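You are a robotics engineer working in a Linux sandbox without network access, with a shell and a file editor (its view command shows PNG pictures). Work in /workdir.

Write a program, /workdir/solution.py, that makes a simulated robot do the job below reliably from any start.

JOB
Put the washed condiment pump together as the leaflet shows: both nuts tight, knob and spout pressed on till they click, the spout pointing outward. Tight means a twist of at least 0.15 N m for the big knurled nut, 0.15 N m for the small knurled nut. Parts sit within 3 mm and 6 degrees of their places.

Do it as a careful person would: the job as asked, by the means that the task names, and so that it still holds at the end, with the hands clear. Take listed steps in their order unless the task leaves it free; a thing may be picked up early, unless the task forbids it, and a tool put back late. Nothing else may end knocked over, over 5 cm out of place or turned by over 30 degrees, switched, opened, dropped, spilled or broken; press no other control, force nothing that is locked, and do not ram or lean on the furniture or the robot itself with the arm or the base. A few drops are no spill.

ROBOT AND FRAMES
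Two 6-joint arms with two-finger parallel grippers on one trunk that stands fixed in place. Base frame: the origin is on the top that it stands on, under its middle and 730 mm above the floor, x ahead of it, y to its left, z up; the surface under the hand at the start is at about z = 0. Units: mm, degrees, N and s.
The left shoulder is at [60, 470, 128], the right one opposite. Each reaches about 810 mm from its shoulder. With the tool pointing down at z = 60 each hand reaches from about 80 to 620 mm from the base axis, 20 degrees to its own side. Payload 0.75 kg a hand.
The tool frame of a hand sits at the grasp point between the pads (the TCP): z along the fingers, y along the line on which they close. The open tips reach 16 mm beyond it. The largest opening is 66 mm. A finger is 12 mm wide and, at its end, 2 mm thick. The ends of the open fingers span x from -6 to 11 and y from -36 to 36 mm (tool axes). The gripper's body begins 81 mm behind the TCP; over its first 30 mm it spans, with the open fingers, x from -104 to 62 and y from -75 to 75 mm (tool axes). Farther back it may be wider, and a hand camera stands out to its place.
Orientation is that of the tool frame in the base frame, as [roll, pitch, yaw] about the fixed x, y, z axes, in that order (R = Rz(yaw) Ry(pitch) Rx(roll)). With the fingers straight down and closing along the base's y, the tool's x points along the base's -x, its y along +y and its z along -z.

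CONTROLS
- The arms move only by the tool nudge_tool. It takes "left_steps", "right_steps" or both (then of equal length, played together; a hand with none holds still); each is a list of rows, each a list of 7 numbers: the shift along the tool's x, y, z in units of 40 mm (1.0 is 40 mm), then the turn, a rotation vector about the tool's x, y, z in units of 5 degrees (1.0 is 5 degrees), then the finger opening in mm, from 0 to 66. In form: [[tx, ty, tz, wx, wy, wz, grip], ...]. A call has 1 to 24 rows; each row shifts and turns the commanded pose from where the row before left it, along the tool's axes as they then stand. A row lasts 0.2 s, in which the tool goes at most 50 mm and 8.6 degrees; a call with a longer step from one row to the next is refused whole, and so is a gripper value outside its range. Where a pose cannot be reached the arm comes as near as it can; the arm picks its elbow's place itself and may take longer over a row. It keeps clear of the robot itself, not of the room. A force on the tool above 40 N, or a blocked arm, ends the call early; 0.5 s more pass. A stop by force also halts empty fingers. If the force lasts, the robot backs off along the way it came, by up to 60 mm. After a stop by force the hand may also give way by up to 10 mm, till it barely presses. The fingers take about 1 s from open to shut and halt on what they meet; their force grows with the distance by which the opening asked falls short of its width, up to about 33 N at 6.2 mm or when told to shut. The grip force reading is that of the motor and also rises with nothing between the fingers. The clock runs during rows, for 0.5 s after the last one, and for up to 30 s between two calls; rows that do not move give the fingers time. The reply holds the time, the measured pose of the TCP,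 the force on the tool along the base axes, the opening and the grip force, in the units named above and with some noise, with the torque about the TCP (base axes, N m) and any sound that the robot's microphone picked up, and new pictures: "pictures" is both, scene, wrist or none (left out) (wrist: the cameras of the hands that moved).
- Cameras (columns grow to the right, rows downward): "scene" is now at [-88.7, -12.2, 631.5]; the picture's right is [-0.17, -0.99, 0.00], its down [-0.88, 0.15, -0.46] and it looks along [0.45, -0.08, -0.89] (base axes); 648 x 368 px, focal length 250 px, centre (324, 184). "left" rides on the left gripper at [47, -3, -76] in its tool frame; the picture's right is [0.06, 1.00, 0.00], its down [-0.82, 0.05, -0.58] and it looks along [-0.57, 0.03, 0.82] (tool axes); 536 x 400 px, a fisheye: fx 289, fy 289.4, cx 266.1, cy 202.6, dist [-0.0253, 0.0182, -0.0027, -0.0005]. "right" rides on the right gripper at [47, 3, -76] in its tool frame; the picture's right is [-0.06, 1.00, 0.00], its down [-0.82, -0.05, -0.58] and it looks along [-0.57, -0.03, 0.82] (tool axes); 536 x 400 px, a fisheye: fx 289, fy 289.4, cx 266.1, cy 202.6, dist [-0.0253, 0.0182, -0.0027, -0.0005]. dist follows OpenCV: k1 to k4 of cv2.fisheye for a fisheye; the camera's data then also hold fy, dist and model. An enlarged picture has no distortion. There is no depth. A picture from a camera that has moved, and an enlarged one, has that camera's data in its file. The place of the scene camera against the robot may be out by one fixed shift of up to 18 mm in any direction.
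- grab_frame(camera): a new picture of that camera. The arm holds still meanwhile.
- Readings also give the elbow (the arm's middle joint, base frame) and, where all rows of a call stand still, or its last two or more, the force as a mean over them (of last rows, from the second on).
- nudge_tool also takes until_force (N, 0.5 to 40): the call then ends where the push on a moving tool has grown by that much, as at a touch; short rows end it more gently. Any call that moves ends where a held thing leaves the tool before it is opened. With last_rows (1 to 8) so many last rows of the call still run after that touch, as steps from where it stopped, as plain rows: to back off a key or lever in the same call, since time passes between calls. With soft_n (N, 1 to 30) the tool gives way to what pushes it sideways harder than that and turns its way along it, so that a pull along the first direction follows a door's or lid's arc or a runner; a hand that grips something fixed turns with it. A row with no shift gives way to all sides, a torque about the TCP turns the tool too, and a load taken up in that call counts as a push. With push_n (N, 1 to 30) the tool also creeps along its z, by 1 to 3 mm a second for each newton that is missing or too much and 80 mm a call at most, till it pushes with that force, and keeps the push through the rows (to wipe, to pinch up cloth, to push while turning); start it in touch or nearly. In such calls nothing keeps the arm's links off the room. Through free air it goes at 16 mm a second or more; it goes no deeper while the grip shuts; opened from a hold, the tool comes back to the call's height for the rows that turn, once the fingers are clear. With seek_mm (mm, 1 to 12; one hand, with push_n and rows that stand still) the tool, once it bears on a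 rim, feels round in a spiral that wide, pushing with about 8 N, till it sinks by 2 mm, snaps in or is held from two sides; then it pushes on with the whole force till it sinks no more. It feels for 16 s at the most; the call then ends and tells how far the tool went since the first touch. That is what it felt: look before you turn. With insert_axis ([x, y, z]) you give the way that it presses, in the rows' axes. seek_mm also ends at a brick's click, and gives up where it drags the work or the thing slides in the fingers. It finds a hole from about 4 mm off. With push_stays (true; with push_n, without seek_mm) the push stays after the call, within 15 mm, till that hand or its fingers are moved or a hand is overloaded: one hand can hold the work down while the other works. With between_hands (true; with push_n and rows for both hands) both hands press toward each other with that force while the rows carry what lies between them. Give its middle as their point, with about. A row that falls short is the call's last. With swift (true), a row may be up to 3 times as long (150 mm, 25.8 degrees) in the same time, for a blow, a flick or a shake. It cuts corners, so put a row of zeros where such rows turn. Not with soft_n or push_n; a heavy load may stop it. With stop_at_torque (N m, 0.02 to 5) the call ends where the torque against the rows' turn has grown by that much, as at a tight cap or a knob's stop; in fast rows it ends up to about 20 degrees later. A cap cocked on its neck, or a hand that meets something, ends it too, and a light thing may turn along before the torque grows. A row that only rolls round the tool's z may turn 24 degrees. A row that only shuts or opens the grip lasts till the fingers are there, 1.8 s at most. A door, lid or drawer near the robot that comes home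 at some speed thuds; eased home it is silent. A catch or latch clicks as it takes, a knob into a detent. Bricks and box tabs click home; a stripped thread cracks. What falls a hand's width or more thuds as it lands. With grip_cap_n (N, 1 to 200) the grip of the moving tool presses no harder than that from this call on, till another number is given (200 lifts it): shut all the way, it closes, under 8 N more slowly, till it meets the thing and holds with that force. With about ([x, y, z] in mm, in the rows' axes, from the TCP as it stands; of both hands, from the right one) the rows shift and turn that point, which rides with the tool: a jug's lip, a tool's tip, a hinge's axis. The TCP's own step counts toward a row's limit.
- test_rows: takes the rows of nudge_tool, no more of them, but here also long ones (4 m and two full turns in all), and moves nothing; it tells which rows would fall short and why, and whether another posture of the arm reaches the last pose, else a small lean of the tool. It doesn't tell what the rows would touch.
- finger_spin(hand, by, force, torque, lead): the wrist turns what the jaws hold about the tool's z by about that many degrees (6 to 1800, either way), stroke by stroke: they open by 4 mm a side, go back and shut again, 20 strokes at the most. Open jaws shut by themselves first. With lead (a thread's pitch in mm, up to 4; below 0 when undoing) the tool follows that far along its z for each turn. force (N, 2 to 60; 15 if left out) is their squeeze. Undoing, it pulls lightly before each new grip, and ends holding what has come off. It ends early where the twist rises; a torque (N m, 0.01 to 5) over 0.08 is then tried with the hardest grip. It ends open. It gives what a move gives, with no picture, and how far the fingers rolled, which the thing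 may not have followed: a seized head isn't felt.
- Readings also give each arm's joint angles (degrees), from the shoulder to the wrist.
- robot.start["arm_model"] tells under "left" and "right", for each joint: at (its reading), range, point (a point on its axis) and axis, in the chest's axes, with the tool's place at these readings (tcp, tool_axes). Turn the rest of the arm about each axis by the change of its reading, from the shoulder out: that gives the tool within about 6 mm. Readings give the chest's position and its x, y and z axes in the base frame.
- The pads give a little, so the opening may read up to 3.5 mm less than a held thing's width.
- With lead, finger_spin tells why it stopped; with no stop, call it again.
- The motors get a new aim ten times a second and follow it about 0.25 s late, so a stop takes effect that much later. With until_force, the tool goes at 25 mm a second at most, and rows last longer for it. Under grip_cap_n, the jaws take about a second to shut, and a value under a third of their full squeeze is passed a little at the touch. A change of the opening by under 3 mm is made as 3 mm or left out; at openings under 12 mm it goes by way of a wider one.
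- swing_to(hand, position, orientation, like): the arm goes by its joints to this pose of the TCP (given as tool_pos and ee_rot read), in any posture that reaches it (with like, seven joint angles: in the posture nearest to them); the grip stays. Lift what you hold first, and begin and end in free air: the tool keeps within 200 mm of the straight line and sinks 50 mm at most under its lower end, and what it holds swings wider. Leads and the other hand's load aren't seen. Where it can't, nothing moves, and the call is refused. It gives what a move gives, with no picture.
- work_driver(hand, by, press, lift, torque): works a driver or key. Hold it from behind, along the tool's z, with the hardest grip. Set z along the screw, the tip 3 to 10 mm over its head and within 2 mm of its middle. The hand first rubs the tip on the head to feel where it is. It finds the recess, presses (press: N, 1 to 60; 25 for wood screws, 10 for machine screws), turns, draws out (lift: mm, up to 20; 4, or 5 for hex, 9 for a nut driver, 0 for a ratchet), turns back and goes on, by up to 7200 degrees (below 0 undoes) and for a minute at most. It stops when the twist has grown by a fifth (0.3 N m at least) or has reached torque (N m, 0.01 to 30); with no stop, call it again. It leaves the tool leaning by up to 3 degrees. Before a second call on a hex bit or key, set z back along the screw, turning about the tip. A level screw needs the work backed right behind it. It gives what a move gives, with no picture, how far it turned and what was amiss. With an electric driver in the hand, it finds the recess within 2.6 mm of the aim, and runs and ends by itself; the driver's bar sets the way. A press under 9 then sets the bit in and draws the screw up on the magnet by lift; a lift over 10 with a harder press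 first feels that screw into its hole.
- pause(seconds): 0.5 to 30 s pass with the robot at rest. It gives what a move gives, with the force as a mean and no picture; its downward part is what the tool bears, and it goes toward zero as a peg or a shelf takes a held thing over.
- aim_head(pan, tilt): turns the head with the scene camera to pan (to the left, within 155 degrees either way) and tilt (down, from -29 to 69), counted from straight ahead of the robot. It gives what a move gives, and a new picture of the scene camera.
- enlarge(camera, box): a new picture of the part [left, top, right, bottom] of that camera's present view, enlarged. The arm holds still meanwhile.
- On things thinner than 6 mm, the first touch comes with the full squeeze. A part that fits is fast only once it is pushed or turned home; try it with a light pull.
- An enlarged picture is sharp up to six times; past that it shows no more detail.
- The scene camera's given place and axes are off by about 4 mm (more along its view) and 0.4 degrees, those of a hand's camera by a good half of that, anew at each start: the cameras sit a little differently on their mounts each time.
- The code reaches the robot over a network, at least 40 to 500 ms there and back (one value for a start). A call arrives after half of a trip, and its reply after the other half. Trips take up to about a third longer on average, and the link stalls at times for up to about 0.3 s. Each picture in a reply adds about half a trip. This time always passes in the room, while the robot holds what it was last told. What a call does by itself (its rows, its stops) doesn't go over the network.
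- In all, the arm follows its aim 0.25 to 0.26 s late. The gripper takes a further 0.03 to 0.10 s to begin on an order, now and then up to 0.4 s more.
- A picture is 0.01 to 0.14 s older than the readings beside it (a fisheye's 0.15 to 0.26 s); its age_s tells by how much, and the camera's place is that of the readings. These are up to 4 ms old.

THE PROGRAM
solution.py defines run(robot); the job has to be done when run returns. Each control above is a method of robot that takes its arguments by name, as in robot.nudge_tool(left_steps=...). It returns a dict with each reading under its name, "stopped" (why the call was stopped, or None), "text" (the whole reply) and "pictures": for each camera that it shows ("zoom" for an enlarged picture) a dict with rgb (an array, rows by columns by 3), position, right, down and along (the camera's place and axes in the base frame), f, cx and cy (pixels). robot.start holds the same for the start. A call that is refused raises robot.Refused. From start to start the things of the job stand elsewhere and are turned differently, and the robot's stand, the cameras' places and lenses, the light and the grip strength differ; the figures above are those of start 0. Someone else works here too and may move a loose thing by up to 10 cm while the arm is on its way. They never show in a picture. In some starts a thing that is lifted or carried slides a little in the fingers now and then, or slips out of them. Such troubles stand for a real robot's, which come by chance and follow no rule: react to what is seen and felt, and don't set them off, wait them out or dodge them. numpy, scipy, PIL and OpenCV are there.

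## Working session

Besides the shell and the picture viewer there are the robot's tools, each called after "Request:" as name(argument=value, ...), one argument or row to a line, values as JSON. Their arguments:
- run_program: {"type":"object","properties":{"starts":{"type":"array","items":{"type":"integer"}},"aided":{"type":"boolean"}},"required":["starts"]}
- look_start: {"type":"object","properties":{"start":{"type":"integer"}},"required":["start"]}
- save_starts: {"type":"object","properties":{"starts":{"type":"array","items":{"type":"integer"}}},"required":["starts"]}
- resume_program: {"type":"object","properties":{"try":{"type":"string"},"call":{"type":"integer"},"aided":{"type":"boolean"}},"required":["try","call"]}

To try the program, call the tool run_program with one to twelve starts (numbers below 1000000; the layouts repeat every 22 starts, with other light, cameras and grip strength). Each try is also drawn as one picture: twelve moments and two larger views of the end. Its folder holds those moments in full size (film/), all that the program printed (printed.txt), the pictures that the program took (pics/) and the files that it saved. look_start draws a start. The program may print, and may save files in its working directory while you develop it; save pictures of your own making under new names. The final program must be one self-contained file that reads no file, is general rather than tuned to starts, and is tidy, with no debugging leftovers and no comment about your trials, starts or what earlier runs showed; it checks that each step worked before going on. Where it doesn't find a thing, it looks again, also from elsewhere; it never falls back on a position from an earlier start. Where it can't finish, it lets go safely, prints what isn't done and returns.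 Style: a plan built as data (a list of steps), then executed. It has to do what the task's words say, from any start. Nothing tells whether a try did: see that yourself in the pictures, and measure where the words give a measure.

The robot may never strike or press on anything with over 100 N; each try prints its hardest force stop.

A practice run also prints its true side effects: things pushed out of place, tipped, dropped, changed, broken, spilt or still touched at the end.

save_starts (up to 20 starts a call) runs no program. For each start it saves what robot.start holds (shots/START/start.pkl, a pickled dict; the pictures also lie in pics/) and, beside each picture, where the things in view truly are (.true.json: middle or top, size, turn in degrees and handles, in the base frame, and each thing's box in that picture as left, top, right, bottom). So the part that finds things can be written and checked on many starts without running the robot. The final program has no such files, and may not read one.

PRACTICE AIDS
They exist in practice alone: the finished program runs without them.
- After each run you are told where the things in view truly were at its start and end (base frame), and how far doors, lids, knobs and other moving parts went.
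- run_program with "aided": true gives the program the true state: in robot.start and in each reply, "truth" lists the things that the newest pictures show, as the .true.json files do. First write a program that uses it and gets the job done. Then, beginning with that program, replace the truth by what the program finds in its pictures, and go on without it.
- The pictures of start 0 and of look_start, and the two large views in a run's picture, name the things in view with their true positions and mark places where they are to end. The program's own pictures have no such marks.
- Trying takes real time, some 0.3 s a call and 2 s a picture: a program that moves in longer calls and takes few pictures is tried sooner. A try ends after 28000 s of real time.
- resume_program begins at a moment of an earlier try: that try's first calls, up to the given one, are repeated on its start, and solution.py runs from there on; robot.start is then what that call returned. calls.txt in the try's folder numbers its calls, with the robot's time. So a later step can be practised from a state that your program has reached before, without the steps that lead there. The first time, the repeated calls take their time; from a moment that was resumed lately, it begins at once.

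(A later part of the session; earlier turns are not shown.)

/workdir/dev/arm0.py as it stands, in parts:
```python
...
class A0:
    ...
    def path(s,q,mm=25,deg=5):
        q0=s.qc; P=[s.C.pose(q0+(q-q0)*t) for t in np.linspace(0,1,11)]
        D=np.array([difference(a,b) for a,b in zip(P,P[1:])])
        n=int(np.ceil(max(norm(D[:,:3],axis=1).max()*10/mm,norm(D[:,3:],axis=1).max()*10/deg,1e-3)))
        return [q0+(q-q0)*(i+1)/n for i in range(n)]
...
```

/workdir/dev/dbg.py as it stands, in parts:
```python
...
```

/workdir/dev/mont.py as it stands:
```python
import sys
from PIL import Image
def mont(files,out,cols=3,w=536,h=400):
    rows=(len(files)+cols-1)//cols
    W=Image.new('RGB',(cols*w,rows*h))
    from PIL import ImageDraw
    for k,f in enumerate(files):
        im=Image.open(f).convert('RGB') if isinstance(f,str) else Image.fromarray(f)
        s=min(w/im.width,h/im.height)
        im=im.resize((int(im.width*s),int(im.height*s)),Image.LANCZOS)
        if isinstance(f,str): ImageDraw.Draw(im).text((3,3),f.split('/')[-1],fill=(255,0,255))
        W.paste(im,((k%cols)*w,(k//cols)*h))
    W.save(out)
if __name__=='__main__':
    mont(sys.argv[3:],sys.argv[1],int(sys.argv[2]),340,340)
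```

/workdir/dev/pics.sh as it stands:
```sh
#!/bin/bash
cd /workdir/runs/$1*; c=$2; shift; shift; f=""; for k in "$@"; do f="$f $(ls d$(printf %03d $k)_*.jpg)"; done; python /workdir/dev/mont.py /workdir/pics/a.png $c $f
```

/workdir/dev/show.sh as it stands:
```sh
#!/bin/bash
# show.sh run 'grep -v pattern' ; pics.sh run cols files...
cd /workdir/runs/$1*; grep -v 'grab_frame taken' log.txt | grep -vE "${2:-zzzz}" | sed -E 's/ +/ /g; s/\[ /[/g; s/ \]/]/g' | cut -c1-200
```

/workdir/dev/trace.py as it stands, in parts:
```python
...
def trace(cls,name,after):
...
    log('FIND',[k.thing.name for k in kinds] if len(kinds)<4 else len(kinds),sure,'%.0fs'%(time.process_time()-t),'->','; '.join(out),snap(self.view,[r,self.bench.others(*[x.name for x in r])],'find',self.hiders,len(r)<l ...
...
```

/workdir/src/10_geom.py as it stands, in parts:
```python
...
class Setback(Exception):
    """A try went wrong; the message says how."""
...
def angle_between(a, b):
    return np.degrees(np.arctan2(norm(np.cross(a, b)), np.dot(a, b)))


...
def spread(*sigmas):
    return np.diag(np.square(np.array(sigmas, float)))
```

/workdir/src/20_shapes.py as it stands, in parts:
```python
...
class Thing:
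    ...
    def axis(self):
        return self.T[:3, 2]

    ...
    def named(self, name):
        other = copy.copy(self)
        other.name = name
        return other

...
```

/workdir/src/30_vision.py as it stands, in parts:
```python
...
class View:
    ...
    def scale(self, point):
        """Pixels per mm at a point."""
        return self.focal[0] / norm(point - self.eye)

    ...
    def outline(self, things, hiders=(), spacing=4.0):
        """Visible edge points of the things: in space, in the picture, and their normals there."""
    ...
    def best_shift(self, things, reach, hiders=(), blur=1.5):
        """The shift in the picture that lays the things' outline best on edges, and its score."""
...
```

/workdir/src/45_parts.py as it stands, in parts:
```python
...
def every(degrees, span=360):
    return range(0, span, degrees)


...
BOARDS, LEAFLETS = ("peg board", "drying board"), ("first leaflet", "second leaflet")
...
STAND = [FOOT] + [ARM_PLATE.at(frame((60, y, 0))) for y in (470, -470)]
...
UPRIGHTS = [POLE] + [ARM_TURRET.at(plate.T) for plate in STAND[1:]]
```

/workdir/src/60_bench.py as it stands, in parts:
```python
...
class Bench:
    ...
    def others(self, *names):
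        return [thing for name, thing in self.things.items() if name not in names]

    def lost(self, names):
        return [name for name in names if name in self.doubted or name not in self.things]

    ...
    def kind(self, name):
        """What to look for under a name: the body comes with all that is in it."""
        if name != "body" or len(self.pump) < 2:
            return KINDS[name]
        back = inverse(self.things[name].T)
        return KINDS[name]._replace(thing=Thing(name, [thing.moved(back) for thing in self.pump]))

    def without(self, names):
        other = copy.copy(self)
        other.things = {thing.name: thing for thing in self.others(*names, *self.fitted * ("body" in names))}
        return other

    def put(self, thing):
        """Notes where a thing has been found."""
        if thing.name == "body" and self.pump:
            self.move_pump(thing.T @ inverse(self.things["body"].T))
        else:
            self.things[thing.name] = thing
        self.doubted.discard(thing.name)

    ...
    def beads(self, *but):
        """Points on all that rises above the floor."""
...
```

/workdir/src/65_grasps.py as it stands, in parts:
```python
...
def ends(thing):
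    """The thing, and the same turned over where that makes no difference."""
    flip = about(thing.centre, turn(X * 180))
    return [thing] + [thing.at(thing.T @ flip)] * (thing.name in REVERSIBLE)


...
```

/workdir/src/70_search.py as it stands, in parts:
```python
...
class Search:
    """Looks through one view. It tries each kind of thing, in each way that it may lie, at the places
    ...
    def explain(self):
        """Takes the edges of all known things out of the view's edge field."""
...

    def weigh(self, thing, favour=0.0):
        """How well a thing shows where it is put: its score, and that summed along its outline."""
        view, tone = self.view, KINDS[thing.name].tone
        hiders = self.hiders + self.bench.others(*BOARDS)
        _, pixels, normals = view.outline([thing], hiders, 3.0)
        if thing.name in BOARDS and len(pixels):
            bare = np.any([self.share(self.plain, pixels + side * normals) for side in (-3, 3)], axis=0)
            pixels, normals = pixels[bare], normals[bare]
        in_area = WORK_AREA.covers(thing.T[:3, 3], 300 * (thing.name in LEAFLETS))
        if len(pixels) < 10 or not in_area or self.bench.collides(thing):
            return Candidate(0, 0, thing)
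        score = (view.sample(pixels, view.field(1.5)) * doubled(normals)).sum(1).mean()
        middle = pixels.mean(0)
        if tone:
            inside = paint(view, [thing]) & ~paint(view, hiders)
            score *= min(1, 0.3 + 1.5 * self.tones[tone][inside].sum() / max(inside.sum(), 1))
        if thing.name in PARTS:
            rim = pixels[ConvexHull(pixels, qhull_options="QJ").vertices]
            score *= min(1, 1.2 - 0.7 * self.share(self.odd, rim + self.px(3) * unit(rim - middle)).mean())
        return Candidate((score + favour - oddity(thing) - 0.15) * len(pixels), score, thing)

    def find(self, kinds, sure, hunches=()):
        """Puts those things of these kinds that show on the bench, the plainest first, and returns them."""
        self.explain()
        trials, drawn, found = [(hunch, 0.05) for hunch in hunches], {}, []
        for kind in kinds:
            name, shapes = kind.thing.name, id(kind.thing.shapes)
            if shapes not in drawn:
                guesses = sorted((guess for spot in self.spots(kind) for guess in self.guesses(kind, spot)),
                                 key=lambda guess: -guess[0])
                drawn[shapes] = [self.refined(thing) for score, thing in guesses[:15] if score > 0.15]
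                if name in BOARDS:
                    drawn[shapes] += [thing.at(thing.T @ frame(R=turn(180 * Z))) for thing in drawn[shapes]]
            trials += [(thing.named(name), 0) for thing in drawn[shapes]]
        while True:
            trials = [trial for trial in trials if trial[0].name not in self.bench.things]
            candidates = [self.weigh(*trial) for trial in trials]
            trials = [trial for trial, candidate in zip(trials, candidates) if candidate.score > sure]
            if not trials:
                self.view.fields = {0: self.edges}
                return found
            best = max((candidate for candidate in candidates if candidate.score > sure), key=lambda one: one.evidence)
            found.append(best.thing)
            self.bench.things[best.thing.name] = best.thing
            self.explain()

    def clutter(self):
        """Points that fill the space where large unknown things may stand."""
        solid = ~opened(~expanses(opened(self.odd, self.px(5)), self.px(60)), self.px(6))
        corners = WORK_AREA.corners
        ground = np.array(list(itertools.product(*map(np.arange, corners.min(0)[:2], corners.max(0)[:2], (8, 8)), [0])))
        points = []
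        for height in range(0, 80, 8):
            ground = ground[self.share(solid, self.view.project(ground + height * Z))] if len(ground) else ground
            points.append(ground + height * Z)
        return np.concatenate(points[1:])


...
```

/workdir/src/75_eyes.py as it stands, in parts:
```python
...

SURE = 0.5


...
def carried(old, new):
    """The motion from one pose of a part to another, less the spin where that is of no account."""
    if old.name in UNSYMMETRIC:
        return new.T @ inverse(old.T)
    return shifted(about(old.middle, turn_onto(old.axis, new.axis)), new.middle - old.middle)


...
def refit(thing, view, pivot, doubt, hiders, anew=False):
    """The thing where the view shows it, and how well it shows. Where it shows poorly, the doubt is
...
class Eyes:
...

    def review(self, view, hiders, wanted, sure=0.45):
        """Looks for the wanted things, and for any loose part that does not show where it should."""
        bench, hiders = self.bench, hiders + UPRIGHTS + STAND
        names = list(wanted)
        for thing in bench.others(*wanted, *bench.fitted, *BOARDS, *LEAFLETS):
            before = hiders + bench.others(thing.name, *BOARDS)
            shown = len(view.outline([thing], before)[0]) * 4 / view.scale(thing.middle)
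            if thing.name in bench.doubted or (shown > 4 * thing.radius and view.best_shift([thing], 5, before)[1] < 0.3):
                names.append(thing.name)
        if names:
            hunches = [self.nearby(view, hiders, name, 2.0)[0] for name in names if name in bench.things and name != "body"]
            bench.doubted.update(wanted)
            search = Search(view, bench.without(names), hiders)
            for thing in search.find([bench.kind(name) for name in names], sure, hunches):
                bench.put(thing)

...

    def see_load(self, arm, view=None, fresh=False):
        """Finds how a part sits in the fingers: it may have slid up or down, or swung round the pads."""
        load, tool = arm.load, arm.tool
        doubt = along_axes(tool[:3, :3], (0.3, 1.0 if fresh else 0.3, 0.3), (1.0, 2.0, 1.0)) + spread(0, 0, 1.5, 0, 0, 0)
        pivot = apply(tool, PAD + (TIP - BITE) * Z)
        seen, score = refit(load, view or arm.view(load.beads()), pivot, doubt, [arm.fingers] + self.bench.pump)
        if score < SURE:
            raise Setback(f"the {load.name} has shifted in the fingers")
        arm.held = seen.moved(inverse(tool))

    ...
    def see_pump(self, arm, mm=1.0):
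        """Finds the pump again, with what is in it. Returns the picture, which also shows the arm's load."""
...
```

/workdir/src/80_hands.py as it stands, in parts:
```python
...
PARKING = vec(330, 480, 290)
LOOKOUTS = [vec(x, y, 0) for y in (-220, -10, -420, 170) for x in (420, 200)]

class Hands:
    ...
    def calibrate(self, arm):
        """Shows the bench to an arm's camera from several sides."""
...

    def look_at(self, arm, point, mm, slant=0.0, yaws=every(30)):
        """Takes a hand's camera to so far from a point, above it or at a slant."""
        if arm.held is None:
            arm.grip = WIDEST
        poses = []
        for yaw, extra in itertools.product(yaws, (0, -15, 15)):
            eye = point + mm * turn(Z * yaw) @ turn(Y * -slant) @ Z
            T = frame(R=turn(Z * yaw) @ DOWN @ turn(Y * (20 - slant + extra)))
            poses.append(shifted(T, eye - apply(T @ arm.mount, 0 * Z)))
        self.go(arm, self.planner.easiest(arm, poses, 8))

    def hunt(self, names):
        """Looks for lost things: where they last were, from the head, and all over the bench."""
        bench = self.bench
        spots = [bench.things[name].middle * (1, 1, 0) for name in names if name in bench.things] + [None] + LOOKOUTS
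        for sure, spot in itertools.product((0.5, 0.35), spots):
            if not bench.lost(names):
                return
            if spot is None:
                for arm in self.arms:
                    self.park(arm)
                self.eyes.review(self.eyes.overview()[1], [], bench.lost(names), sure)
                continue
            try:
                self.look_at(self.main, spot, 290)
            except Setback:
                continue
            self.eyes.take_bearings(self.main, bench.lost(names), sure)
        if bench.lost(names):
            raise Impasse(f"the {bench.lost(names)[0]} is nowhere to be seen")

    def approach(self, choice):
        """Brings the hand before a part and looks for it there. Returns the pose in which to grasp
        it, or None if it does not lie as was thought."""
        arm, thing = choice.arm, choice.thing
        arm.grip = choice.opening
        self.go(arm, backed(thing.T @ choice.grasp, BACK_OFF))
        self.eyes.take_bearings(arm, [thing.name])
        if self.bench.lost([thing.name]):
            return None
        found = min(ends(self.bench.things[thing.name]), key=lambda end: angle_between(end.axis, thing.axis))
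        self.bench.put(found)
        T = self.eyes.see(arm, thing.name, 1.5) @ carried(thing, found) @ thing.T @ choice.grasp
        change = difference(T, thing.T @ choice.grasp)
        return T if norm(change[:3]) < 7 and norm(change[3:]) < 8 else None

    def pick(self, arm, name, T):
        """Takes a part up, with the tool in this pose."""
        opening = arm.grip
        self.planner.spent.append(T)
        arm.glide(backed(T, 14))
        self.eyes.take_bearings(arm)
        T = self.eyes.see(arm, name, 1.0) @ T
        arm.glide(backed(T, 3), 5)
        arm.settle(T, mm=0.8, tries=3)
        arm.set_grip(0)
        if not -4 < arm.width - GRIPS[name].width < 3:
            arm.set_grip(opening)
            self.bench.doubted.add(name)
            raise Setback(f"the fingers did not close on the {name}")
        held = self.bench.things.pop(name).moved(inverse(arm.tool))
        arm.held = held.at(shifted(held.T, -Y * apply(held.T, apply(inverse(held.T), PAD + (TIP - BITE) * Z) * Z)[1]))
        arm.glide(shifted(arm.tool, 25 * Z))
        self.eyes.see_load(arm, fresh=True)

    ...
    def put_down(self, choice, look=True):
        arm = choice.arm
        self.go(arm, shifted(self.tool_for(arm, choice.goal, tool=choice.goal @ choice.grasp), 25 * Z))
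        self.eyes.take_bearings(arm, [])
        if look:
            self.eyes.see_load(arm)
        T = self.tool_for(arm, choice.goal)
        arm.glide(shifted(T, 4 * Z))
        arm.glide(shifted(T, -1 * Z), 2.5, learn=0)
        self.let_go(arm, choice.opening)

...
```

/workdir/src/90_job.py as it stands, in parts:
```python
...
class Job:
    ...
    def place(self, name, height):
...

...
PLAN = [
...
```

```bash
            if arm.held is None:
                self.fetch(name, rise)
            hands.hunt(["body"])
            choice = self.planner.carry(arm, [self.place(name, fitting.release)], 4, rise)
            if choice is NO_CHOICE:
                raise Setback(f"the {name} cannot be put in as it is held")
            T = hands.tool_for(arm, choice.goal, tool=choice.goal @ choice.grasp)
            beyond = -unit(T[:3, 0] * (1, 1, 0)) * (GRIPS[name].width / 2 + 5) * (name != "cover plate")
            hands.go(arm, shifted(T, rise * Z + beyond))
            self.eyes.take_bearings(arm)
            hands.look_in(arm, first, 1.5)
            if first.lead[2] or not first.tilts:
                arm.glide(hands.over(arm, first, first.lead[2] + 10))
            for entry in fitting.entries:
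                hands.enter(arm, entry)
            arm.glide(hands.tool_for(arm, self.place(name, fitting.release)), 5, learn=0)
            self.bench.fitted.append(name)
            hands.let_go(arm, jaw_opening(name, 4))
        if not self.is_in(name, fitting.rest):
            self.bench.fitted.remove(name)
            self.bench.doubted.add(name)
            raise Setback(f"the {name} has not come to rest in its place")

    def is_in(self, name, height):
        """Looks, from up to three sides, whether a part stands in the pump at this height."""
        if name in ("inlet ball", "spring", "outlet ball"):
            return self.is_down_the_bore(name, height)
        yaw = bearing(-self.arm.tool[:3, 0])
        for side in (0, 120, 240):
            self.assume(name, height)
            if side:
                self.hands.look_at(self.arm, self.bench.things[name].middle, 165, 35, yaw + side + vec(0, -30, 30))
            view = self.eyes.see_pump(self.arm, 1.5)
            shows = self.eyes.see_fitted(self.arm, view, name, spread(0.3, 0.3, 2, 0.7, 0.7, 3 * (name in UNSYMMETRIC) + 0.01))
            misfit = self.misfit(name, height)
            if shows and norm(misfit[:3]) < 3 and norm(misfit[3:5]) < 5:
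                self.assume(name, height)
                return True
        return False

    def is_down_the_bore(self, name, height):
        self.assume(name, height)
        self.hands.look_at(self.arm, self.place(name, 128)[:3, 3], 125)
        view = self.eyes.see_pump(self.arm, 1.5)
        return True

    def from_above(self, name, height, yaw, point=0 * Z):
        """The pose of the upright tool whose point is on a fitted part's axis, with the tips at a height."""
        R = turn(Z * yaw) @ DOWN
        return frame(apply(self.bench.things[name].T, height * Z) + TIP * Z - R @ point, R)

    def come_down(self, name, height, opening, yaws, point=0 * Z):
        """Takes the upright tool down to a fitted part. Returns its yaw."""
        arm, top = self.arm, KINDS[name].thing.cloud[:, 2].max()
        arm.grip = opening
        T = self.planner.easiest(arm, [self.from_above(name, height, yaw, point) for yaw in yaws], -6)
        above = shifted(T, (top + 15 - height) * Z)
        self.hands.go(arm, above)
        self.eyes.take_bearings(arm)
        self.eyes.see_pump(arm)
        yaw = bearing(-T[:3, 0])
        arm.glide(self.from_above(name, height + 3, yaw, point))
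        arm.settle(self.from_above(name, height, yaw, point), point, 1.0, tries=3)
        return yaw

    def screw(self, name):
        """Turns a nut down, stroke by stroke, till it is tight."""
        arm, fitting, opening = self.arm, FITTINGS[name], jaw_opening(name, 5)
        tips = GRIPS[name].heights[0] - BITE + 1
        self.come_down(name, tips, opening, every(30))
        for _ in range(9):
            arm.roll(-140 - arm.q[5])
            self.eyes.see_pump(arm, 1.5)
            arm.settle(self.from_above(name, tips, bearing(-arm.tool[:3, 0])), 0 * Z, 0.8, tries=3)
            arm.set_grip(0)
            if abs(arm.width - GRIPS[name].width) > 4:
                raise Setback(f"the fingers did not close on the {name}")
            left = self.misfit(name, fitting.home)[2]
            stopped = arm.roll(280, 23 if left > PITCH else 6, stop_at_torque=0.12)
            tight = stopped and self.tighten()
            self.assume(name, fitting.home + max(left - PITCH * (arm.q[5] + 140) / 360, 0))
            arm.rest()
            arm.set_grip(opening)
            if tight:
                arm.glide(shifted(arm.tool, 30 * Z))
                if not self.is_in(name, fitting.home):
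                    raise Setback(f"the {name} is stuck above its seat")
                return
        raise Setback(f"the {name} does not get tight")

    def tighten(self):
        """Twists the gripped nut a little further, holding the pump down by it. Tells whether it resists."""
        arm = self.arm
        arm.bear_down(arm.q, 8)
        for _ in range(8):
            arm.roll(2)
            if arm.reading("moment")[2] > TIGHT:
                return True
        return False

    def point_outward(self, name):
        """Turns the spout till it points away from the barrel."""
        arm, rest = self.arm, FITTINGS[name].rest
        for _ in range(5):
            yaws = bearing(self.bench.things["body"].T[:3, 0]) + vec(0, 180)
            self.hands.look_at(arm, apply(self.bench.things[name].T, (20, 0, 30)), 150, 10, yaws)
            if not self.eyes.see_fitted(arm, self.eyes.see_pump(arm), name, spread(0.2, 0.2, 0.5, 0.3, 0.3, 4)):
                raise Setback(f"the {name} does not show")
            astray = self.misfit(name, rest)[5]
            if abs(astray) < 2:
                return
            self.come_down(name, 18, jaw_opening(name, 6), yaws + astray)
            arm.set_grip(0)
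            arm.roll(astray, 1.5)
            arm.set_grip(jaw_opening(name, 6))
            self.assume(name, rest)
            arm.glide(shifted(arm.tool, 35 * Z))
        raise Setback(f"the {name} does not stay pointing outward")

    def press(self, name):
        """Presses on a part with the shut fingers, harder and harder, till it clicks."""
        arm, fitting = self.arm, FITTINGS[name]
        top = apply(KINDS[name].thing.T, KINDS[name].thing.shapes[0].high * Z)[2]
        if self.link.snaps == self.snaps_before:
            yaw = self.come_down(name, top + 3, 0, every(30), PAD)
            q = arm.postures(self.from_above(name, top, yaw, PAD))
            for newtons in range(6, 37, 3):
                arm.bear_down(q, newtons)
                if self.link.snaps > self.snaps_before or arm.reading("ft_force")[2] > 33:
                    break
            arm.bear_down(q, 3)
            arm.glide(shifted(arm.tool, 35 * Z), learn=0)
            arm.set_grip(WIDEST)
        if self.link.snaps == self.snaps_before:
            raise Setback(f"the {name} has not clicked")
        if not self.is_in(name, fitting.home):
            raise Setback(f"the {name} does not sit as it should")

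    def stand_clear(self, _):
        for arm in self.hands.arms:
            self.hands.park(arm)

    def recover(self, keep):
        """Gets the hands clear after a setback. The main hand may keep its load for another try."""
        for arm in self.hands.calibrated:
            self.hands.withdraw(arm)
            if arm.held is not None and not (keep and arm is self.arm):
                self.hands.hunt(["body"])
                self.hands.set_aside(arm)

    def carry_out(self, step):
        self.planner.spent.clear()
        for attempt in range(TRIES):
            try:
                if attempt:
                    self.recover(keep=attempt % 2)
                return step.action(self, step.part)
            except Setback as setback:
                print(f"{step.words}: {setback}")
        raise Impasse(f"{TRIES} tries have failed")

    def give_up(self):
        """Lets go of everything as safely as can be, and takes the hands away."""
        for ending in (lambda: self.recover(keep=False),) * 2 + (lambda: self.stand_clear(None),):
            with contextlib.suppress(Setback, Impasse):
                ending()


# ---------------------------------------------------------------------------
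# The plan, in the leaflet's order.
# ---------------------------------------------------------------------------

TRIES = 10
Step = namedtuple("Step", "words action part")
PLAN = [
    Step("find the parts", Job.find, None),
    Step("put the inlet ball into the barrel", Job.put_in, "inlet ball"),
    Step("put the spring into the barrel", Job.put_in, "spring"),
    Step("put the plunger into the barrel", Job.put_in, "plunger"),
    Step("lay the cover plate on", Job.put_in, "cover plate"),
    Step("put the small nut on the riser", Job.put_in, "small nut"),
    Step("tighten the small nut", Job.screw, "small nut"),
    Step("put the big nut on the barrel", Job.put_in, "big nut"),
    Step("tighten the big nut", Job.screw, "big nut"),
    Step("put the outlet ball into the riser", Job.put_in, "outlet ball"),
    Step("put the spout on the riser", Job.put_in, "spout"),
    Step("point the spout outward", Job.point_outward, "spout"),
    Step("press the spout on", Job.press, "spout"),
    Step("see that the spout points outward", Job.point_outward, "spout"),
    Step("put the first collar on the rod", Job.put_in, "first collar"),
    Step("put the second collar on the rod", Job.put_in, "second collar"),
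    Step("put the knob on the rod", Job.put_in, "knob"),
    Step("press the knob on", Job.press, "knob"),
    Step("take the hands away", Job.stand_clear, None),
]


def run(robot):
    job = Job(robot)
    for number, step in enumerate(PLAN):
        try:
            job.carry_out(step)
        except Impasse as impasse:
            job.give_up()
            print(f"Gave up: {impasse}. Not done:", "; ".join(step.words for step in PLAN[number:]))
            return
    print("The pump is put together.")
E
python - <<'E'
def edit(p,*pairs):
    s=open(p).read()
    for a,b in pairs:
        assert s.count(a)==1,(p,a,s.count(a))
        s=s.replace(a,b)
    open(p,'w').write(s)
edit('src/10_geom.py',('import copy\n','import contextlib\nimport copy\n'),('''    """A try went wrong; the message says how."""
''','''    """A try went wrong; the message says how."""


class Impasse(Exception):
    """The job cannot go on; the message says why."""
'''))
edit('src/50_arm.py',('''by things whose places are known."""''','''by things whose places are known. Tells
        whether they show well enough for that."""'''),('''found.count < 60:
            return found''','''found.count < 60:
            return False'''),('''@ view.T
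        return found''','''@ view.T
        return True'''))
E
cat > dev/trace.py <<'E'
import inspect
def trace(cls,name,after):
    f=getattr(cls,name)
    def g(self,*a,**k):
        try: r=f(self,*a,**k)
        except Setback as e:
            if not hasattr(e,'logged'): e.logged=1; log('SETBACK in',name,e)
            raise
        after(self,r,*a,**k); return r
    setattr(cls,name,g)
def caller(n=2): return sys._getframe(n).f_code.co_name
_refit=refit
def refit(thing,view,pivot,doubt,hiders,anew=False):
    r=_refit(thing,view,pivot,doubt,hiders,anew); who=caller()
    if who=='see_fitted' and thing.name=='cover plate' and caller(3)=='see_pump': return r
    log(' ',who,thing.name,'%.2f'%r[1],difference(r[0].T,thing.T),snap(view,[[r[0]],[h for h in hiders if h.name=='fingers']],who+'_'+thing.name,hiders,r[1]<.6))
    return r
_sight=sight
def sight(things,view,pivot,doubt,hiders=(),rolls=(0,)):
    F=_sight(things,view,pivot,doubt,hiders,rolls); who=caller()
    if who=='see_pump':
        log('  pump %.2f'%F.share,F.count,difference(F.move@frame(pivot),frame(pivot)),snap(view,[[t.moved(F.move) for t in things],list(hiders)],'pump',hiders,F.share<.55 or caller(3)=='is_down_the_bore'))
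    if who=='calibrate':
        log('  cal %.2f'%F.share,F.count,difference(inverse(F.move)@view.T,view.T),snap(view,[[t.moved(F.move) for t in things],hiders],'cal',hiders) if F.share<.55 else '')
    return F
_find=Search.find
def find(self,kinds,sure,hunches=()):
    t=time.process_time(); r=_find(self,kinds,sure,hunches); self.explain; out=[]
    for x in r: out.append('%s%s %s tilt %.0f a%.2f'%(x.name,'*' if any(x is h for h in hunches) else '',x.middle.round(0),angle_between(x.axis,Z),self.view.agreement([x],self.hiders+self.bench.others(x.name,*BOARDS))))
    log('FIND',[k.thing.name for k in kinds] if len(kinds)<4 else len(kinds),sure,'%.0fs'%(time.process_time()-t),'->','; '.join(out),snap(self.view,[r,self.bench.others(*[x.name for x in r])],'find',self.hiders,len(r)<len(kinds)<4) if len(kinds)!=8 else ''); return r
Search.find=find
trace(Arm,'inch',lambda self,r,T,point=PAD,*a,**k: log('    inch miss',apply(self.tool,point)-apply(T,point),difference(self.tool,T)[3:],'F',self.reading('ft_force')))
trace(Arm,'glide',lambda self,r,T,*a,**k: log('    glide miss',difference(self.tool,T),'F',self.reading('ft_force')))
trace(Arm,'set_grip',lambda self,r,o,**k: log('    grip',o,self.width,self.reading('gripper_force')))
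trace(Arm,'roll',lambda self,r,d,*a,**k: log('    roll %.0f'%d,r,'j6 %.1f'%self.q[5],self.reading('moment'),self.reading('ft_force')))
trace(Arm,'bear_down',lambda self,r,q,n: log('    bear',n,difference(self.tool,self.pose_at(q)),self.reading('ft_force')))
trace(Hands,'move',lambda self,r,arm,T,*a: log('go',arm.side,arm.q.round(0),'miss',difference(arm.tool,T),'lag',arm.lag))
trace(Hands,'look_in',lambda self,r,arm,entry,*k: log('OFFSET',self.offset(arm,entry),'lean %.1f'%angle_between(arm.load.axis,Z)))
trace(Hands,'withdraw',lambda self,r,arm: log('WITHDRAWN',arm.side,arm.held and arm.held.name))
trace(Hands,'set_aside',lambda self,r,arm: log('SET ASIDE'))
trace(Job,'misfit',lambda self,r,name,h: log('MISFIT',name,r,'body',self.bench.things['body'].T[:2,3],'%.1f'%bearing(self.bench.things['body'].T[:3,0])))
def _plan(self,r,name,*a): c,d=r; log('PLAN',name,'direct' if d else 'relay',c.arm.side,'cost %.1f'%c.cost,'open',c.opening,'tilt',np.degrees(np.arctan2(c.grasp[2,0],-c.grasp[2,2])).round(),c.arm.postures(c.thing.T@c.grasp).round(0),c.arm.postures(c.goal@c.grasp).round(0),c.thing.middle.round(0),c.goal[:3,3].round(0))
trace(Planner,'plan',_plan)
_print=print
def print(*a,**k):
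    if 'file' not in k: log('PRINT',*a)
    _print(*a,**k)
_carry=Job.carry_out
def carry_out(self,step):
    k=PLAN.index(step); save(k,self); log('STEP',k,step.words,'robot %.0f s'%self.link.now['time_s'])
    try: _carry(self,step)
    except (Setback,Impasse): raise
    except Exception:
        import traceback; log('CRASH',traceback.format_exc()); raise
Job.carry_out=carry_out
trace(Job,'recover',lambda self,r,keep: save('r%d'%NCALL[0],self))

def save(tag,J):
    pk=lambda t: None if t is None else (t.name,t.T,t.doubt); H=J.hands; B=J.bench
    d=dict(arms=[{k:(pk(v) if k=='held' else v) for k,v in a.__dict__.items() if k!='link'} for a in H.arms],things=[pk(t) for t in B.others()],doubted=B.doubted,head=H.eyes.head,
           fitted=B.fitted,clutter=B.clutter,cal=[H.arms.index(a) for a in H.calibrated],n=NCALL[0],now={k:v for k,v in H.link.now.items() if k not in('pictures','truth')},snaps=(J.link.snaps,J.snaps_before))
    for a in d['arms']:
        a['chain']=a['chain'].__dict__; a['lens']=dict(a['lens'].__dict__,image=None,emphasis=None)
    pickle.dump(d,open('state_%s.pkl'%tag,'wb'))
def restore(robot,path):
    d=pickle.load(open('/workdir/runs/'+path,'rb')); NCALL[0]=d['n']
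    def mk(t):
        if t is None: return None
        x=KINDS[t[0]].thing.at(frame(t[1][:3,3],Rotation.from_matrix(t[1][:3,:3]).as_matrix())); x.doubt=t[2]; return x
    link=Link(robot); link.now={**d['now'],**robot.start}; B=Bench(); B.things={t[0]:mk(t) for t in d['things']}; B.fitted=d['fitted']; B.clutter=d['clutter']; B.doubted=d['doubted']
    H=Hands.__new__(Hands); H.link=link; H.bench=B; H.arms=[]
    for a in d['arms']:
        A=Arm.__new__(Arm); A.__dict__=dict(a,link=link); A.chain=Chain.__new__(Chain); A.chain.__dict__=a['chain']; A.lens=View.__new__(View); A.lens.__dict__=a['lens']
        A.held=mk(a['held']); H.arms.append(A)
    H.main=H.arms[0]; H.eyes=Eyes(link,B); H.eyes.head=d['head']; H.planner=Planner(H.arms,B); H.calibrated=[H.arms[i] for i in d['cal']]
    J=Job.__new__(Job); J.link=link; J.bench=B; J.hands=H; J.arm=H.main; J.eyes=H.eyes; J.planner=H.planner; link.snaps,J.snaps_before=d['snaps']
    return J
def resume(robot,folder,tag,first,last=99):
    J=restore(robot,'%s/state_%s.pkl'%(folder,tag))
    for step in PLAN[first:last+1]:
        try: J.carry_out(step)
        except Impasse as e: log('IMPASSE',e); J.give_up(); return
E
python - <<'E'
p='/workdir/dev/dbg.py'; s=open(p).read()
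s=s.replace("def snap(view,groups,tag,hiders=()):","def snap(view,groups,tag,hiders=(),keep=True):")
s=s.replace("    d=dict(view.__dict__","    if not keep: return name\n    d=dict(view.__dict__")
open(p,'w').write(s)
E
python dev/build.py dbg.py trace.py; python -m pyflakes solution.py 2>/dev/null | head; df -h /workdir | tail -1; du -sh runs
```

```text
2384 lines
/dev/vda        252G  3.1G   79G   4% /
1.6G	runs
```

Request:
run_program(
  starts=[0],
  aided=true,
)

```text
start 0: the program ran to its end; ended at 2160 s after 1327 calls; force stops 0; side effects: none; picture: runs/042_start0/film.png
truly, at the start (base frame, mm): pump body middle [364.0, -208.0, 64.0], turned -5.0 degrees; inlet ball middle [406.0, -9.0, 18.0], turned 36.0 degrees; outlet ball middle [464.0, -43.0, 7.0], turned -135.0 degrees; spring middle [428.0, 75.0, 37.0], turned -17.0 degrees; plunger middle [116.0, 1.0, 49.0], turned -24.0 degrees; cover plate middle [451.0, -407.0, 24.0], turned -91.0 degrees; portion collar middle [267.0, -455.0, 16.0], turned 30.0 degrees; portion collar middle [467.0, -265.0, 8.0], turned 19.0 degrees; big knurled nut middle [231.0, -126.0, 11.0], turned -151.0 degrees; small knurled nut middle [331.0, -313.0, 15.0], turned -177.0 degrees; plunger knob middle [213.0, -224.0, 13.0], turned 66.0 degrees; pump spout middle [511.0, 121.0, 17.0], turned 95.0 degrees; divider middle [334.0, 380.0, 36.0], turned -90.0 degrees; dispenser lid middle [439.0, 540.0, 18.0], turned -90.0 degrees; divider middle [334.0, 347.0, 36.0], turned -90.0 degrees; label dispenser middle [304.0, 540.0, 35.0], turned -90.0 degrees
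truly, at the end (base frame, mm): pump body middle [364.0, -208.0, 64.0], turned -5.0 degrees; inlet ball middle [330.0, -204.0, 28.0], turned 17.0 degrees; outlet ball middle [464.0, -43.0, 7.0], turned -135.0 degrees; spring middle [428.0, 75.0, 37.0], turned -17.0 degrees; plunger middle [116.0, 1.0, 49.0], turned -24.0 degrees; cover plate middle [451.0, -407.0, 24.0], turned -91.0 degrees; portion collar middle [267.0, -455.0, 16.0], turned 30.0 degrees; portion collar middle [467.0, -265.0, 8.0], turned 19.0 degrees; big knurled nut middle [231.0, -126.0, 11.0], turned -151.0 degrees; small knurled nut middle [331.0, -313.0, 15.0], turned -177.0 degrees; plunger knob middle [213.0, -224.0, 13.0], turned 66.0 degrees; pump spout middle [511.0, 121.0, 17.0], turned 95.0 degrees; divider middle [334.0, 380.0, 36.0], turned -90.0 degrees; label dispenser middle [304.0, 540.0, 35.0], turned -90.0 degrees; divider middle [334.0, 347.0, 36.0], turned -90.0 degrees; dispenser lid middle [439.0, 540.0, 18.0], turned -90.0 degrees
put the spring into the barrel: the spring cannot be got hold of
put the spring into the barrel: the spring cannot be got hold of
put the spring into the barrel: the spring cannot be got hold of
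put the spring into the barrel: the spring cannot be got hold of
put the spring into the barrel: the spring cannot be got hold of
put the spring into the barrel: the spring cannot be got hold of
put the spring into the barrel: the spring cannot be got hold of
put the spring into the barrel: the spring cannot be got hold of
put the spring into the barrel: the spring cannot be got hold of
put the spring into the barrel: the spring cannot be got hold of
Gave up: 10 tries have failed. Not done: put the spring into the barrel; put the plunger into the barrel; lay the cover plate on; put the small nut on the riser; tighten the small nut; put the big nut on the barrel; tighten the big nut; put the outlet ball into the riser; put the spout on the riser; point the spout outward; press the spout on; see that the spout points outward; put the first collar on the rod; put the second collar on the rod; put the knob on the rod; press the knob on; take the hands away
```

```bash
cd /workdir; dev/show.sh 042 'inch miss|glide miss|TEXT' | head -62; grep TEXT runs/042*/log.txt | sed -E 's/^\[[^]]*\]//' | sed -E 's/[0-9.]+/N/g' | sort | uniq -c | sort -rn | head | cut -c1-200
```

```text
[0 0s] STEP 0 find the parts robot 0 s
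[14 8s] FIND ['first leaflet', 'second leaflet'] 0.35 0s -> first leaflet [591. 543. 131.] tilt 120 a0.80; second leaflet [590. -170. 131.] tilt 120 a0.73 d001_find.jpg
[14 12s] FIND ['peg board', 'drying board'] 0.35 3s -> peg board [354. 73. 16.] tilt 0 a0.61; drying board [376. -404. 10.] tilt 0 a0.48 d002_find.jpg
[14 14s] FIND ['body'] 0.35 2s -> body [362. -207. 64.] tilt 0 a0.68 d003_find.jpg
[14 23s] FIND 8 0.6 9s -> big nut [231. -126. 11.] tilt 0 a0.85; small nut [330. -313. 15.] tilt 0 a0.77; first collar [267. -454. 16.] tilt 0 a0.87; knob [212. -223. 13.] tilt 0 a0.83; second collar 
[14 34s] FIND 4 0.35 11s -> plunger [116. 1. 49.] tilt 0 a0.75; cover plate [450. -406. 24.] tilt 0 a0.65; spring [426. 75. 37.] tilt 0 a0.60; spout [510. 120. 19.] tilt 177 a0.69 d004_find.jpg
[14 34s] STEP 1 put the inlet ball into the barrel robot 5 s
[14 36s] PLAN inlet ball direct right cost 3.6 open 35 tilt -20.0 [52. 37. 75. 4. 48. -10.] [46. -5. 118. -3. 47. 7.] [405. -9. 18.] [330. -205. 106.]
[15 53s] go right [49. 4. 74. 0. 103. 49.] miss [0.47 0.49 -1.61 -0.38 0.4 0.19] lag [0.01 -0.68 -0.39 -0.02 -0.04 0.08]
[16 55s] cal 0.82 871 [-4.58 1.18 7.3 2.71 1.53 -2.17] 
[17 58s] go right [52. 17. 65. -3. 99. -31.] miss [0.82 1.65 -2.57 -0.27 -0.17 -0.04] lag [-0.06 -0.85 -0.35 0.1 0.04 0.01]
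[18 59s] cal 0.73 742 [-1.26 -1.87 -0.32 0.27 -0.15 -0.01] 
[19 62s] go right [67. 32. 46. -18. 105. -89.] miss [-0.31 0.3 -2.71 -0.39 0.28 -0.1] lag [-0.06 -1. -0.3 0.06 -0.06 -0.01]
[20 63s] cal 0.74 827 [1.03 -1.07 -1.72 0.06 0.34 0.08] 
[22 69s] go right [34. -12. 106. 17. 86. 90.] miss [-1.86 -1.71 1.71 0.26 -0.79 0.04] lag [-0.08 -0.61 -0.53 0.14 0.1 0.03]
[23 70s] cal 0.81 634 [0.33 0.15 -0.26 0.09 -0.07 -0.18] 
[25 75s] go right [53. 31. 76. 0. 54. -12.] miss [0.2 -1.63 -3.13 -0.49 0.41 0.07] lag [-0.02 -0.75 -0.5 0.1 -0.07 0.13]
[26 76s] cal 0.61 703 [-0.73 -2.94 -1.05 0.05 0.24 0.27] 
[26 76s] nearby inlet ball 0.89 [0.52 0.84 -0.13 0. 0. -0.] d005_nearby_inlet_ball.jpg
[26 77s] FIND ['inlet ball'] 0.45 0s -> inlet ball* [406. -8. 17.] tilt 0 a0.88 d006_find.jpg
[27 78s] nearby inlet ball 0.87 [-0.38 -0.23 0.42 0. -0. -0.] d007_nearby_inlet_ball.jpg
[29 81s] cal 0.48 689 [0.53 -1.31 -0.69 0.08 0.06 0.21] d008_cal.jpg
[30 82s] nearby inlet ball 0.87 [0.42 -0.03 0.19 0. -0. -0.] d009_nearby_inlet_ball.jpg
[34 86s] grip 0 17.3 33.0
[36 88s] see_load inlet ball 0.91 [0.05 -0. 0.28 0.02 -0.02 -0.] d010_see_load_inlet_ball.jpg
[37 93s] go right [46. -4. 112. -5. 52. 4.] miss [1. 0.03 5.05 0.49 -0.45 0.04] lag [0.03 -0.93 -0.38 0.02 -0.04 0.11]
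[38 95s] cal 0.79 808 [-0.86 -0.19 -0.23 0.08 0.08 0.1] 
[39 96s] pump 0.82 596 [0.42 0.04 0.31 -0. -0.13 0.08] d011_pump.jpg
[39 96s] see_load inlet ball 0.92 [-0.03 0. 0.25 0. 0. 0.] d012_see_load_inlet_ball.jpg
[39 96s] OFFSET [11.5 9.59 24.57] lean 0.7
[41 100s] pump 0.74 492 [-0.28 -0. 0. -0.11 0.13 0.02] d013_pump.jpg
[41 100s] see_load inlet ball 0.83 [-0.05 -0.02 0.01 -0.02 0.03 0.] d014_see_load_inlet_ball.jpg
[41 100s] OFFSET [-0.97 0.87 12.3] lean 0.5
[45 105s] grip 27 27.2 0.0
[47 108s] go right [43. 16. 80. -2. 90. 10.] miss [-0. -0.29 -2.6 -0.15 0.22 -0.05] lag [0.14 -0.71 -0.61 -0.06 -0. 0.15]
[48 109s] pump 0.72 565 [0.24 -0.18 -0.39 -0.15 -0.17 0.11] d015_pump.jpg
[48 109s] STEP 2 put the spring into the barrel robot 92 s
[48 110s] PLAN spring direct right cost 5.4 open 44 tilt -40.0 [60. 42. 65. -21. 36. 25.] [30. 23. 86. 26. 99. -136.] [426. 75. 37.] [330. -205. 68.]
[49 114s] go right [61. 32. 75. -22. 37. 26.] miss [-1.77 -0.65 -1.99 -0.17 0.22 -0.15] lag [0.08 -0.69 -0.75 0. -0.01 -0.02]
[50 116s] cal 0.50 732 [0.39 -1. -0.16 0. 0.04 0.01] d016_cal.jpg
[50 117s] nearby spring 0.54 [1.04 1.84 1.08 0.22 -0.05 34.55] d017_nearby_spring.jpg
[50 118s] FIND ['spring'] 0.45 1s -> d018_find.jpg
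[51 122s] go right [37. 18. 70. -0. 97. 34.] miss [-0.08 1.94 -3.93 -0.12 0.06 -0.05] lag [-0.01 -0.81 -0.88 0.02 0.19 -0.13]
[52 123s] cal 0.74 929 [0.82 -0.05 -0.55 0.06 0.16 0.] 
[52 124s] nearby spring 0.46 [1.13 0.52 -1.46 0.05 -0.09 39.84] d019_nearby_spring.jpg
[52 125s] FIND ['spring'] 0.5 1s -> d020_find.jpg
[53 128s] go right [-0. -16. 94. -3. 102. -3.] miss [-2.22 1.96 3.9 0.17 -0.73 0.07] lag [-0.12 -0.51 -0.85 -0.05 0.15 -0.22]
[63 134s] nearby spring 0.65 [-0.23 0.12 1.07 0.06 0.13 -124.14] d021_nearby_spring.jpg
[63 137s] FIND ['spring'] 0.5 2s -> spring [426. 75. 37.] tilt 0 a0.60 d022_find.jpg
[63 138s] PLAN spring direct right cost 5.4 open 44 tilt -40.0 [60. 42. 65. -21. 36. 25.] [30. 23. 86. 26. 99. -136.] [426. 75. 37.] [330. -205. 68.]
[65 144s] go right [61. 33. 74. -22. 38. 26.] miss [-0.29 1.43 -5.23 -0.71 0.35 0.06] lag [-0.16 -0.86 -0.54 -0.13 -0.12 -0.11]
[66 145s] cal 0.52 712 [-0.27 -0.55 -0.17 0.02 0.01 0.] d023_cal.jpg
[66 146s] nearby spring 0.53 [2.63 2.27 -0.36 0. -0. -3.75] d024_nearby_spring.jpg
[66 148s] FIND ['spring'] 0.45 1s -> d025_find.jpg
[67 152s] go right [37. 18. 70. -1. 97. 34.] miss [1.09 -0.96 1.72 0.18 -0.37 -0.09] lag [-0.1 -0.77 -0.53 -0.09 -0.06 -0.08]
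[68 153s] cal 0.74 940 [0.6 0.02 -0.31 -0.03 0.07 -0.01] 
[68 154s] nearby spring 0.42 [0.31 0.57 0.54 -0.03 0.05 124.94] d026_nearby_spring.jpg
[68 155s] FIND ['spring'] 0.5 1s -> d027_find.jpg
[69 157s] go right [-0. -15. 95. -3. 101. -3.] miss [0.21 0.12 0.99 0.07 -0.37 0.04] lag [-0.09 -0.7 -0.52 -0.13 0.01 -0.06]
[79 164s] nearby spring 0.66 [-0.38 -0.3 1.09 0. 0.06 35.76] d028_nearby_spring.jpg
[79 167s] FIND ['spring'] 0.5 2s -> spring* [426. 75. 38.] tilt 0 a0.58 d029_find.jpg
[79 168s] PLAN spring direct right cost 5.4 open 44 tilt -40.0 [55. 42. 66. 8. 34. -20.] [30. 23. 86. 26. 99. -136.] [426. 75. 38.] [330. -205. 68.]
    166  TEXT grab_frame taken
```

```bash
cd /workdir; dev/pics.sh 042 3 15 16 17 18 20 8
```

```text
(no output)
```

View /workdir/pics/a.png

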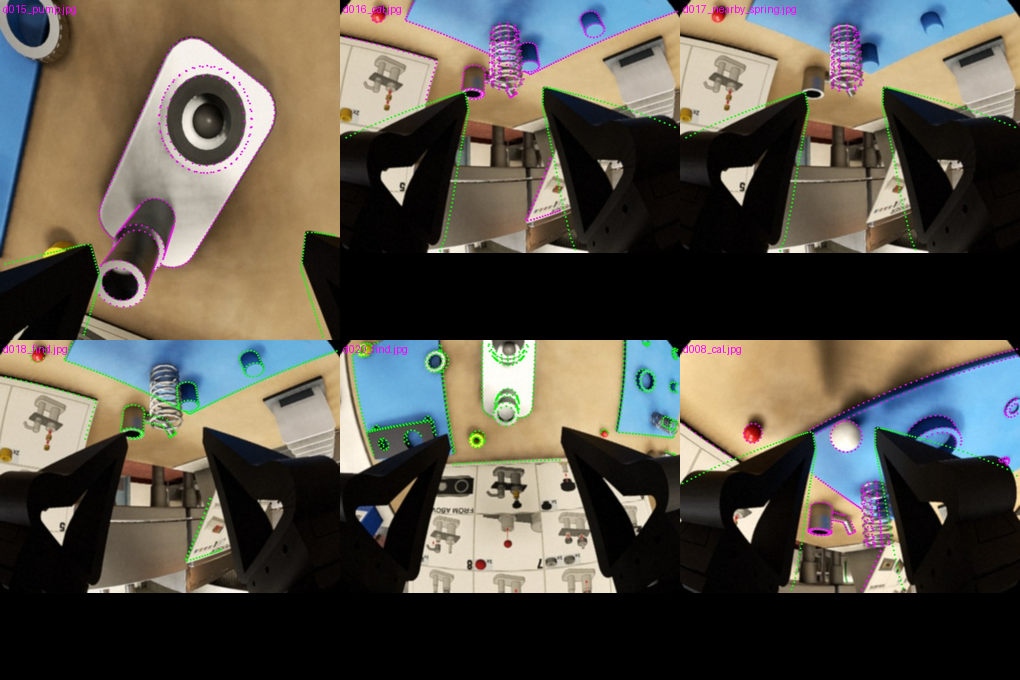

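```bash
cd /workdir; cat > dev/ed.py <<'E'
def edit(p,*pairs):
    p='/workdir/'+p; s=open(p).read()
    for a,b in pairs:
        assert s.count(a)==1,(p,a,s.count(a))
        s=s.replace(a,b)
    open(p,'w').write(s)
def swap(p,a,b,new):
    p='/workdir/'+p; s=open(p).read(); i=s.index(a); j=s.index(b,i) if b else len(s)
    open(p,'w').write(s[:i]+new+s[j:])
E
python - <<'E'
import sys; sys.path.insert(0,'dev')
from ed import *
swap('src/75_eyes.py','    def review(self','    def see_load(','''    def search(self, view, hiders, names, sure):
        """Those of the named things that a view shows, wherever they were thought to be."""
        search = Search(view, self.bench.without(names), hiders + UPRIGHTS + STAND)
        return search.find([self.bench.kind(name) for name in names], sure)

    def review(self, view, hiders, wanted=(), sure=0.5):
        """Looks for the wanted things, and for any loose part that does not show where it should."""
        bench, names = self.bench, list(wanted)
        for thing in bench.others(*wanted, *bench.fitted, *BOARDS, *LEAFLETS):
            before = hiders + UPRIGHTS + bench.others(thing.name, *BOARDS)
            shown = len(view.outline([thing], before)[0]) * 4 / view.scale(thing.middle)
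            if thing.name in bench.doubted or (shown > 4 * thing.radius and view.best_shift([thing], 5, before)[1] < 0.3):
                names.append(thing.name)
        for thing in self.search(view, hiders, names, sure) if names else ():
            bench.put(thing)

    def take_bearings(self, arm):
        """Sets the arm's idea of its pose right by all that is known on the bench. Returns the picture."""
        view = arm.view()
        arm.calibrate(view, self.bench.others(*self.bench.doubted), self.hiders(arm))
        return view

    def close_look(self, arm, thing, mm):
        """A loose part as it shows within a few times mm of where it is put, and how well."""
        tilt = 0.3 if abs(thing.axis[2]) > 0.9995 else 2 * mm
        doubt = spread(mm, mm, 0.6 + 0.1 * tilt, tilt, tilt, 1.5 * mm)
        hiders = [arm.fingers] + self.bench.others(thing.name)
        return refit(thing, arm.view(thing.beads()), thing.middle, doubt, hiders, mm > 1)

    def see(self, arm, name, mm, whole=None):
        """Finds a loose part again. If it shows poorly, the whole picture is searched for a better match."""
        trials = [self.close_look(arm, self.bench.things[name], mm)]
        if whole and trials[0][1] < PLAIN:
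            trials += [self.close_look(arm, rival, mm) for rival in self.search(whole, [arm.fingers], [name], 0.3)]
        seen, score = max(trials, key=lambda trial: trial[1])
        if score < SURE:
            self.bench.doubted.add(name)
            raise Setback(f"the {name} is not where it was")
        self.bench.put(seen)
        return seen

''')
edit('src/75_eyes.py',('SURE = 0.5\n','SURE, PLAIN = 0.5, 0.7\n'))
edit('src/70_search.py',('def find(self, kinds, sure, hunches=()):','def find(self, kinds, sure):'),
 ('trials, drawn, found = [(hunch, 0.05) for hunch in hunches], {}, []','trials, drawn, found = [], {}, []'),
 ('def weigh(self, thing, favour=0.0):','def weigh(self, thing):'),('score + favour - oddity','score - oddity'))
swap('src/70_search.py','            trials += [(thing.named(name), 0)','    def clutter(self)','''            trials += [thing.named(name) for thing in drawn[shapes]]
        while candidates := [candidate for candidate in map(self.weigh, trials) if candidate.score > sure]:
            best = max(candidates, key=lambda candidate: candidate.evidence).thing
            found.append(best)
            self.bench.things[best.name] = best
            self.explain()
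            trials = [candidate.thing for candidate in candidates if candidate.thing.name != best.name]
        self.view.fields = {0: self.edges}
        return found

''')
edit('src/80_hands.py',
('''        self.eyes.take_bearings(arm, [thing.name])
        if self.bench.lost([thing.name]):
            return None
        found = min(ends(self.bench.things[thing.name]), key=lambda end: angle_between(end.axis, thing.axis))
        self.bench.put(found)
        T = self.eyes.see(arm, thing.name, 1.5) @ carried(thing, found) @ thing.T @ choice.grasp
''','''        view = self.eyes.take_bearings(arm)
        self.eyes.review(view, [arm.fingers])
        found = min(ends(self.eyes.see(arm, thing.name, 2.0, view)), key=lambda end: angle_between(end.axis, thing.axis))
        self.bench.put(found)
        T = carried(thing, found) @ thing.T @ choice.grasp
'''),
('''        T = self.eyes.see(arm, name, 1.0) @ T
''','''        T = carried(self.bench.things[name], self.eyes.see(arm, name, 1.0)) @ T
'''),
('''        self.eyes.take_bearings(arm, [])
''','''        self.eyes.take_bearings(arm)
'''),
('''            self.eyes.take_bearings(self.main, bench.lost(names), sure)
''','''            self.eyes.review(self.eyes.take_bearings(self.main), self.eyes.hiders(self.main), bench.lost(names), sure)
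'''),
('''    def look_at(self, arm, point, mm, slant=0.0, yaws=every(30)):
        """Takes a hand's camera to so far from a point, above it or at a slant."""''','''    def look_at(self, arm, point, mm, slants=(0,), yaws=every(30)):
        """Takes a hand's camera to so far from a point, at one of these slants from the vertical."""'''),
('''for yaw, extra in itertools.product(yaws, (0, -15, 15)):''','''for yaw, slant, extra in itertools.product(yaws, slants, (0, -12)):'''),
('self.look_at(self.main, spot, 290)','self.look_at(self.main, spot, 290, (10, 25, 40))'),
('for x in (420, 200)]','for x in (420, 220)]'))
edit('src/90_job.py',('165, 35, yaw','165, (35,), yaw'),('150, 10, yaws','150, (10,), yaws'))
edit('dev/trace.py',('def find(self,kinds,sure,hunches=()):','def find(self,kinds,sure):'),('_find(self,kinds,sure,hunches)','_find(self,kinds,sure)'),("'*' if any(x is h for h in hunches) else ''","''"),('_print=print\n','TRIES=4\n_print=print\n'))
E
cat > dev/p7.py <<'E'
_is=Job.is_down_the_bore
def run(robot):
    J=Job(robot); J.carry_out(PLAN[0]); H=J.hands
    for n in ('inlet ball','outlet ball'):
        H.look_at(J.arm,J.place(n,128)[:3,3],125); V=J.eyes.see_pump(J.arm); snap(V,[[]],'empty')
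    for step in PLAN[1:]: J.carry_out(step)
E
python dev/build.py dbg.py trace.py p7.py
```

```text
2389 lines
```

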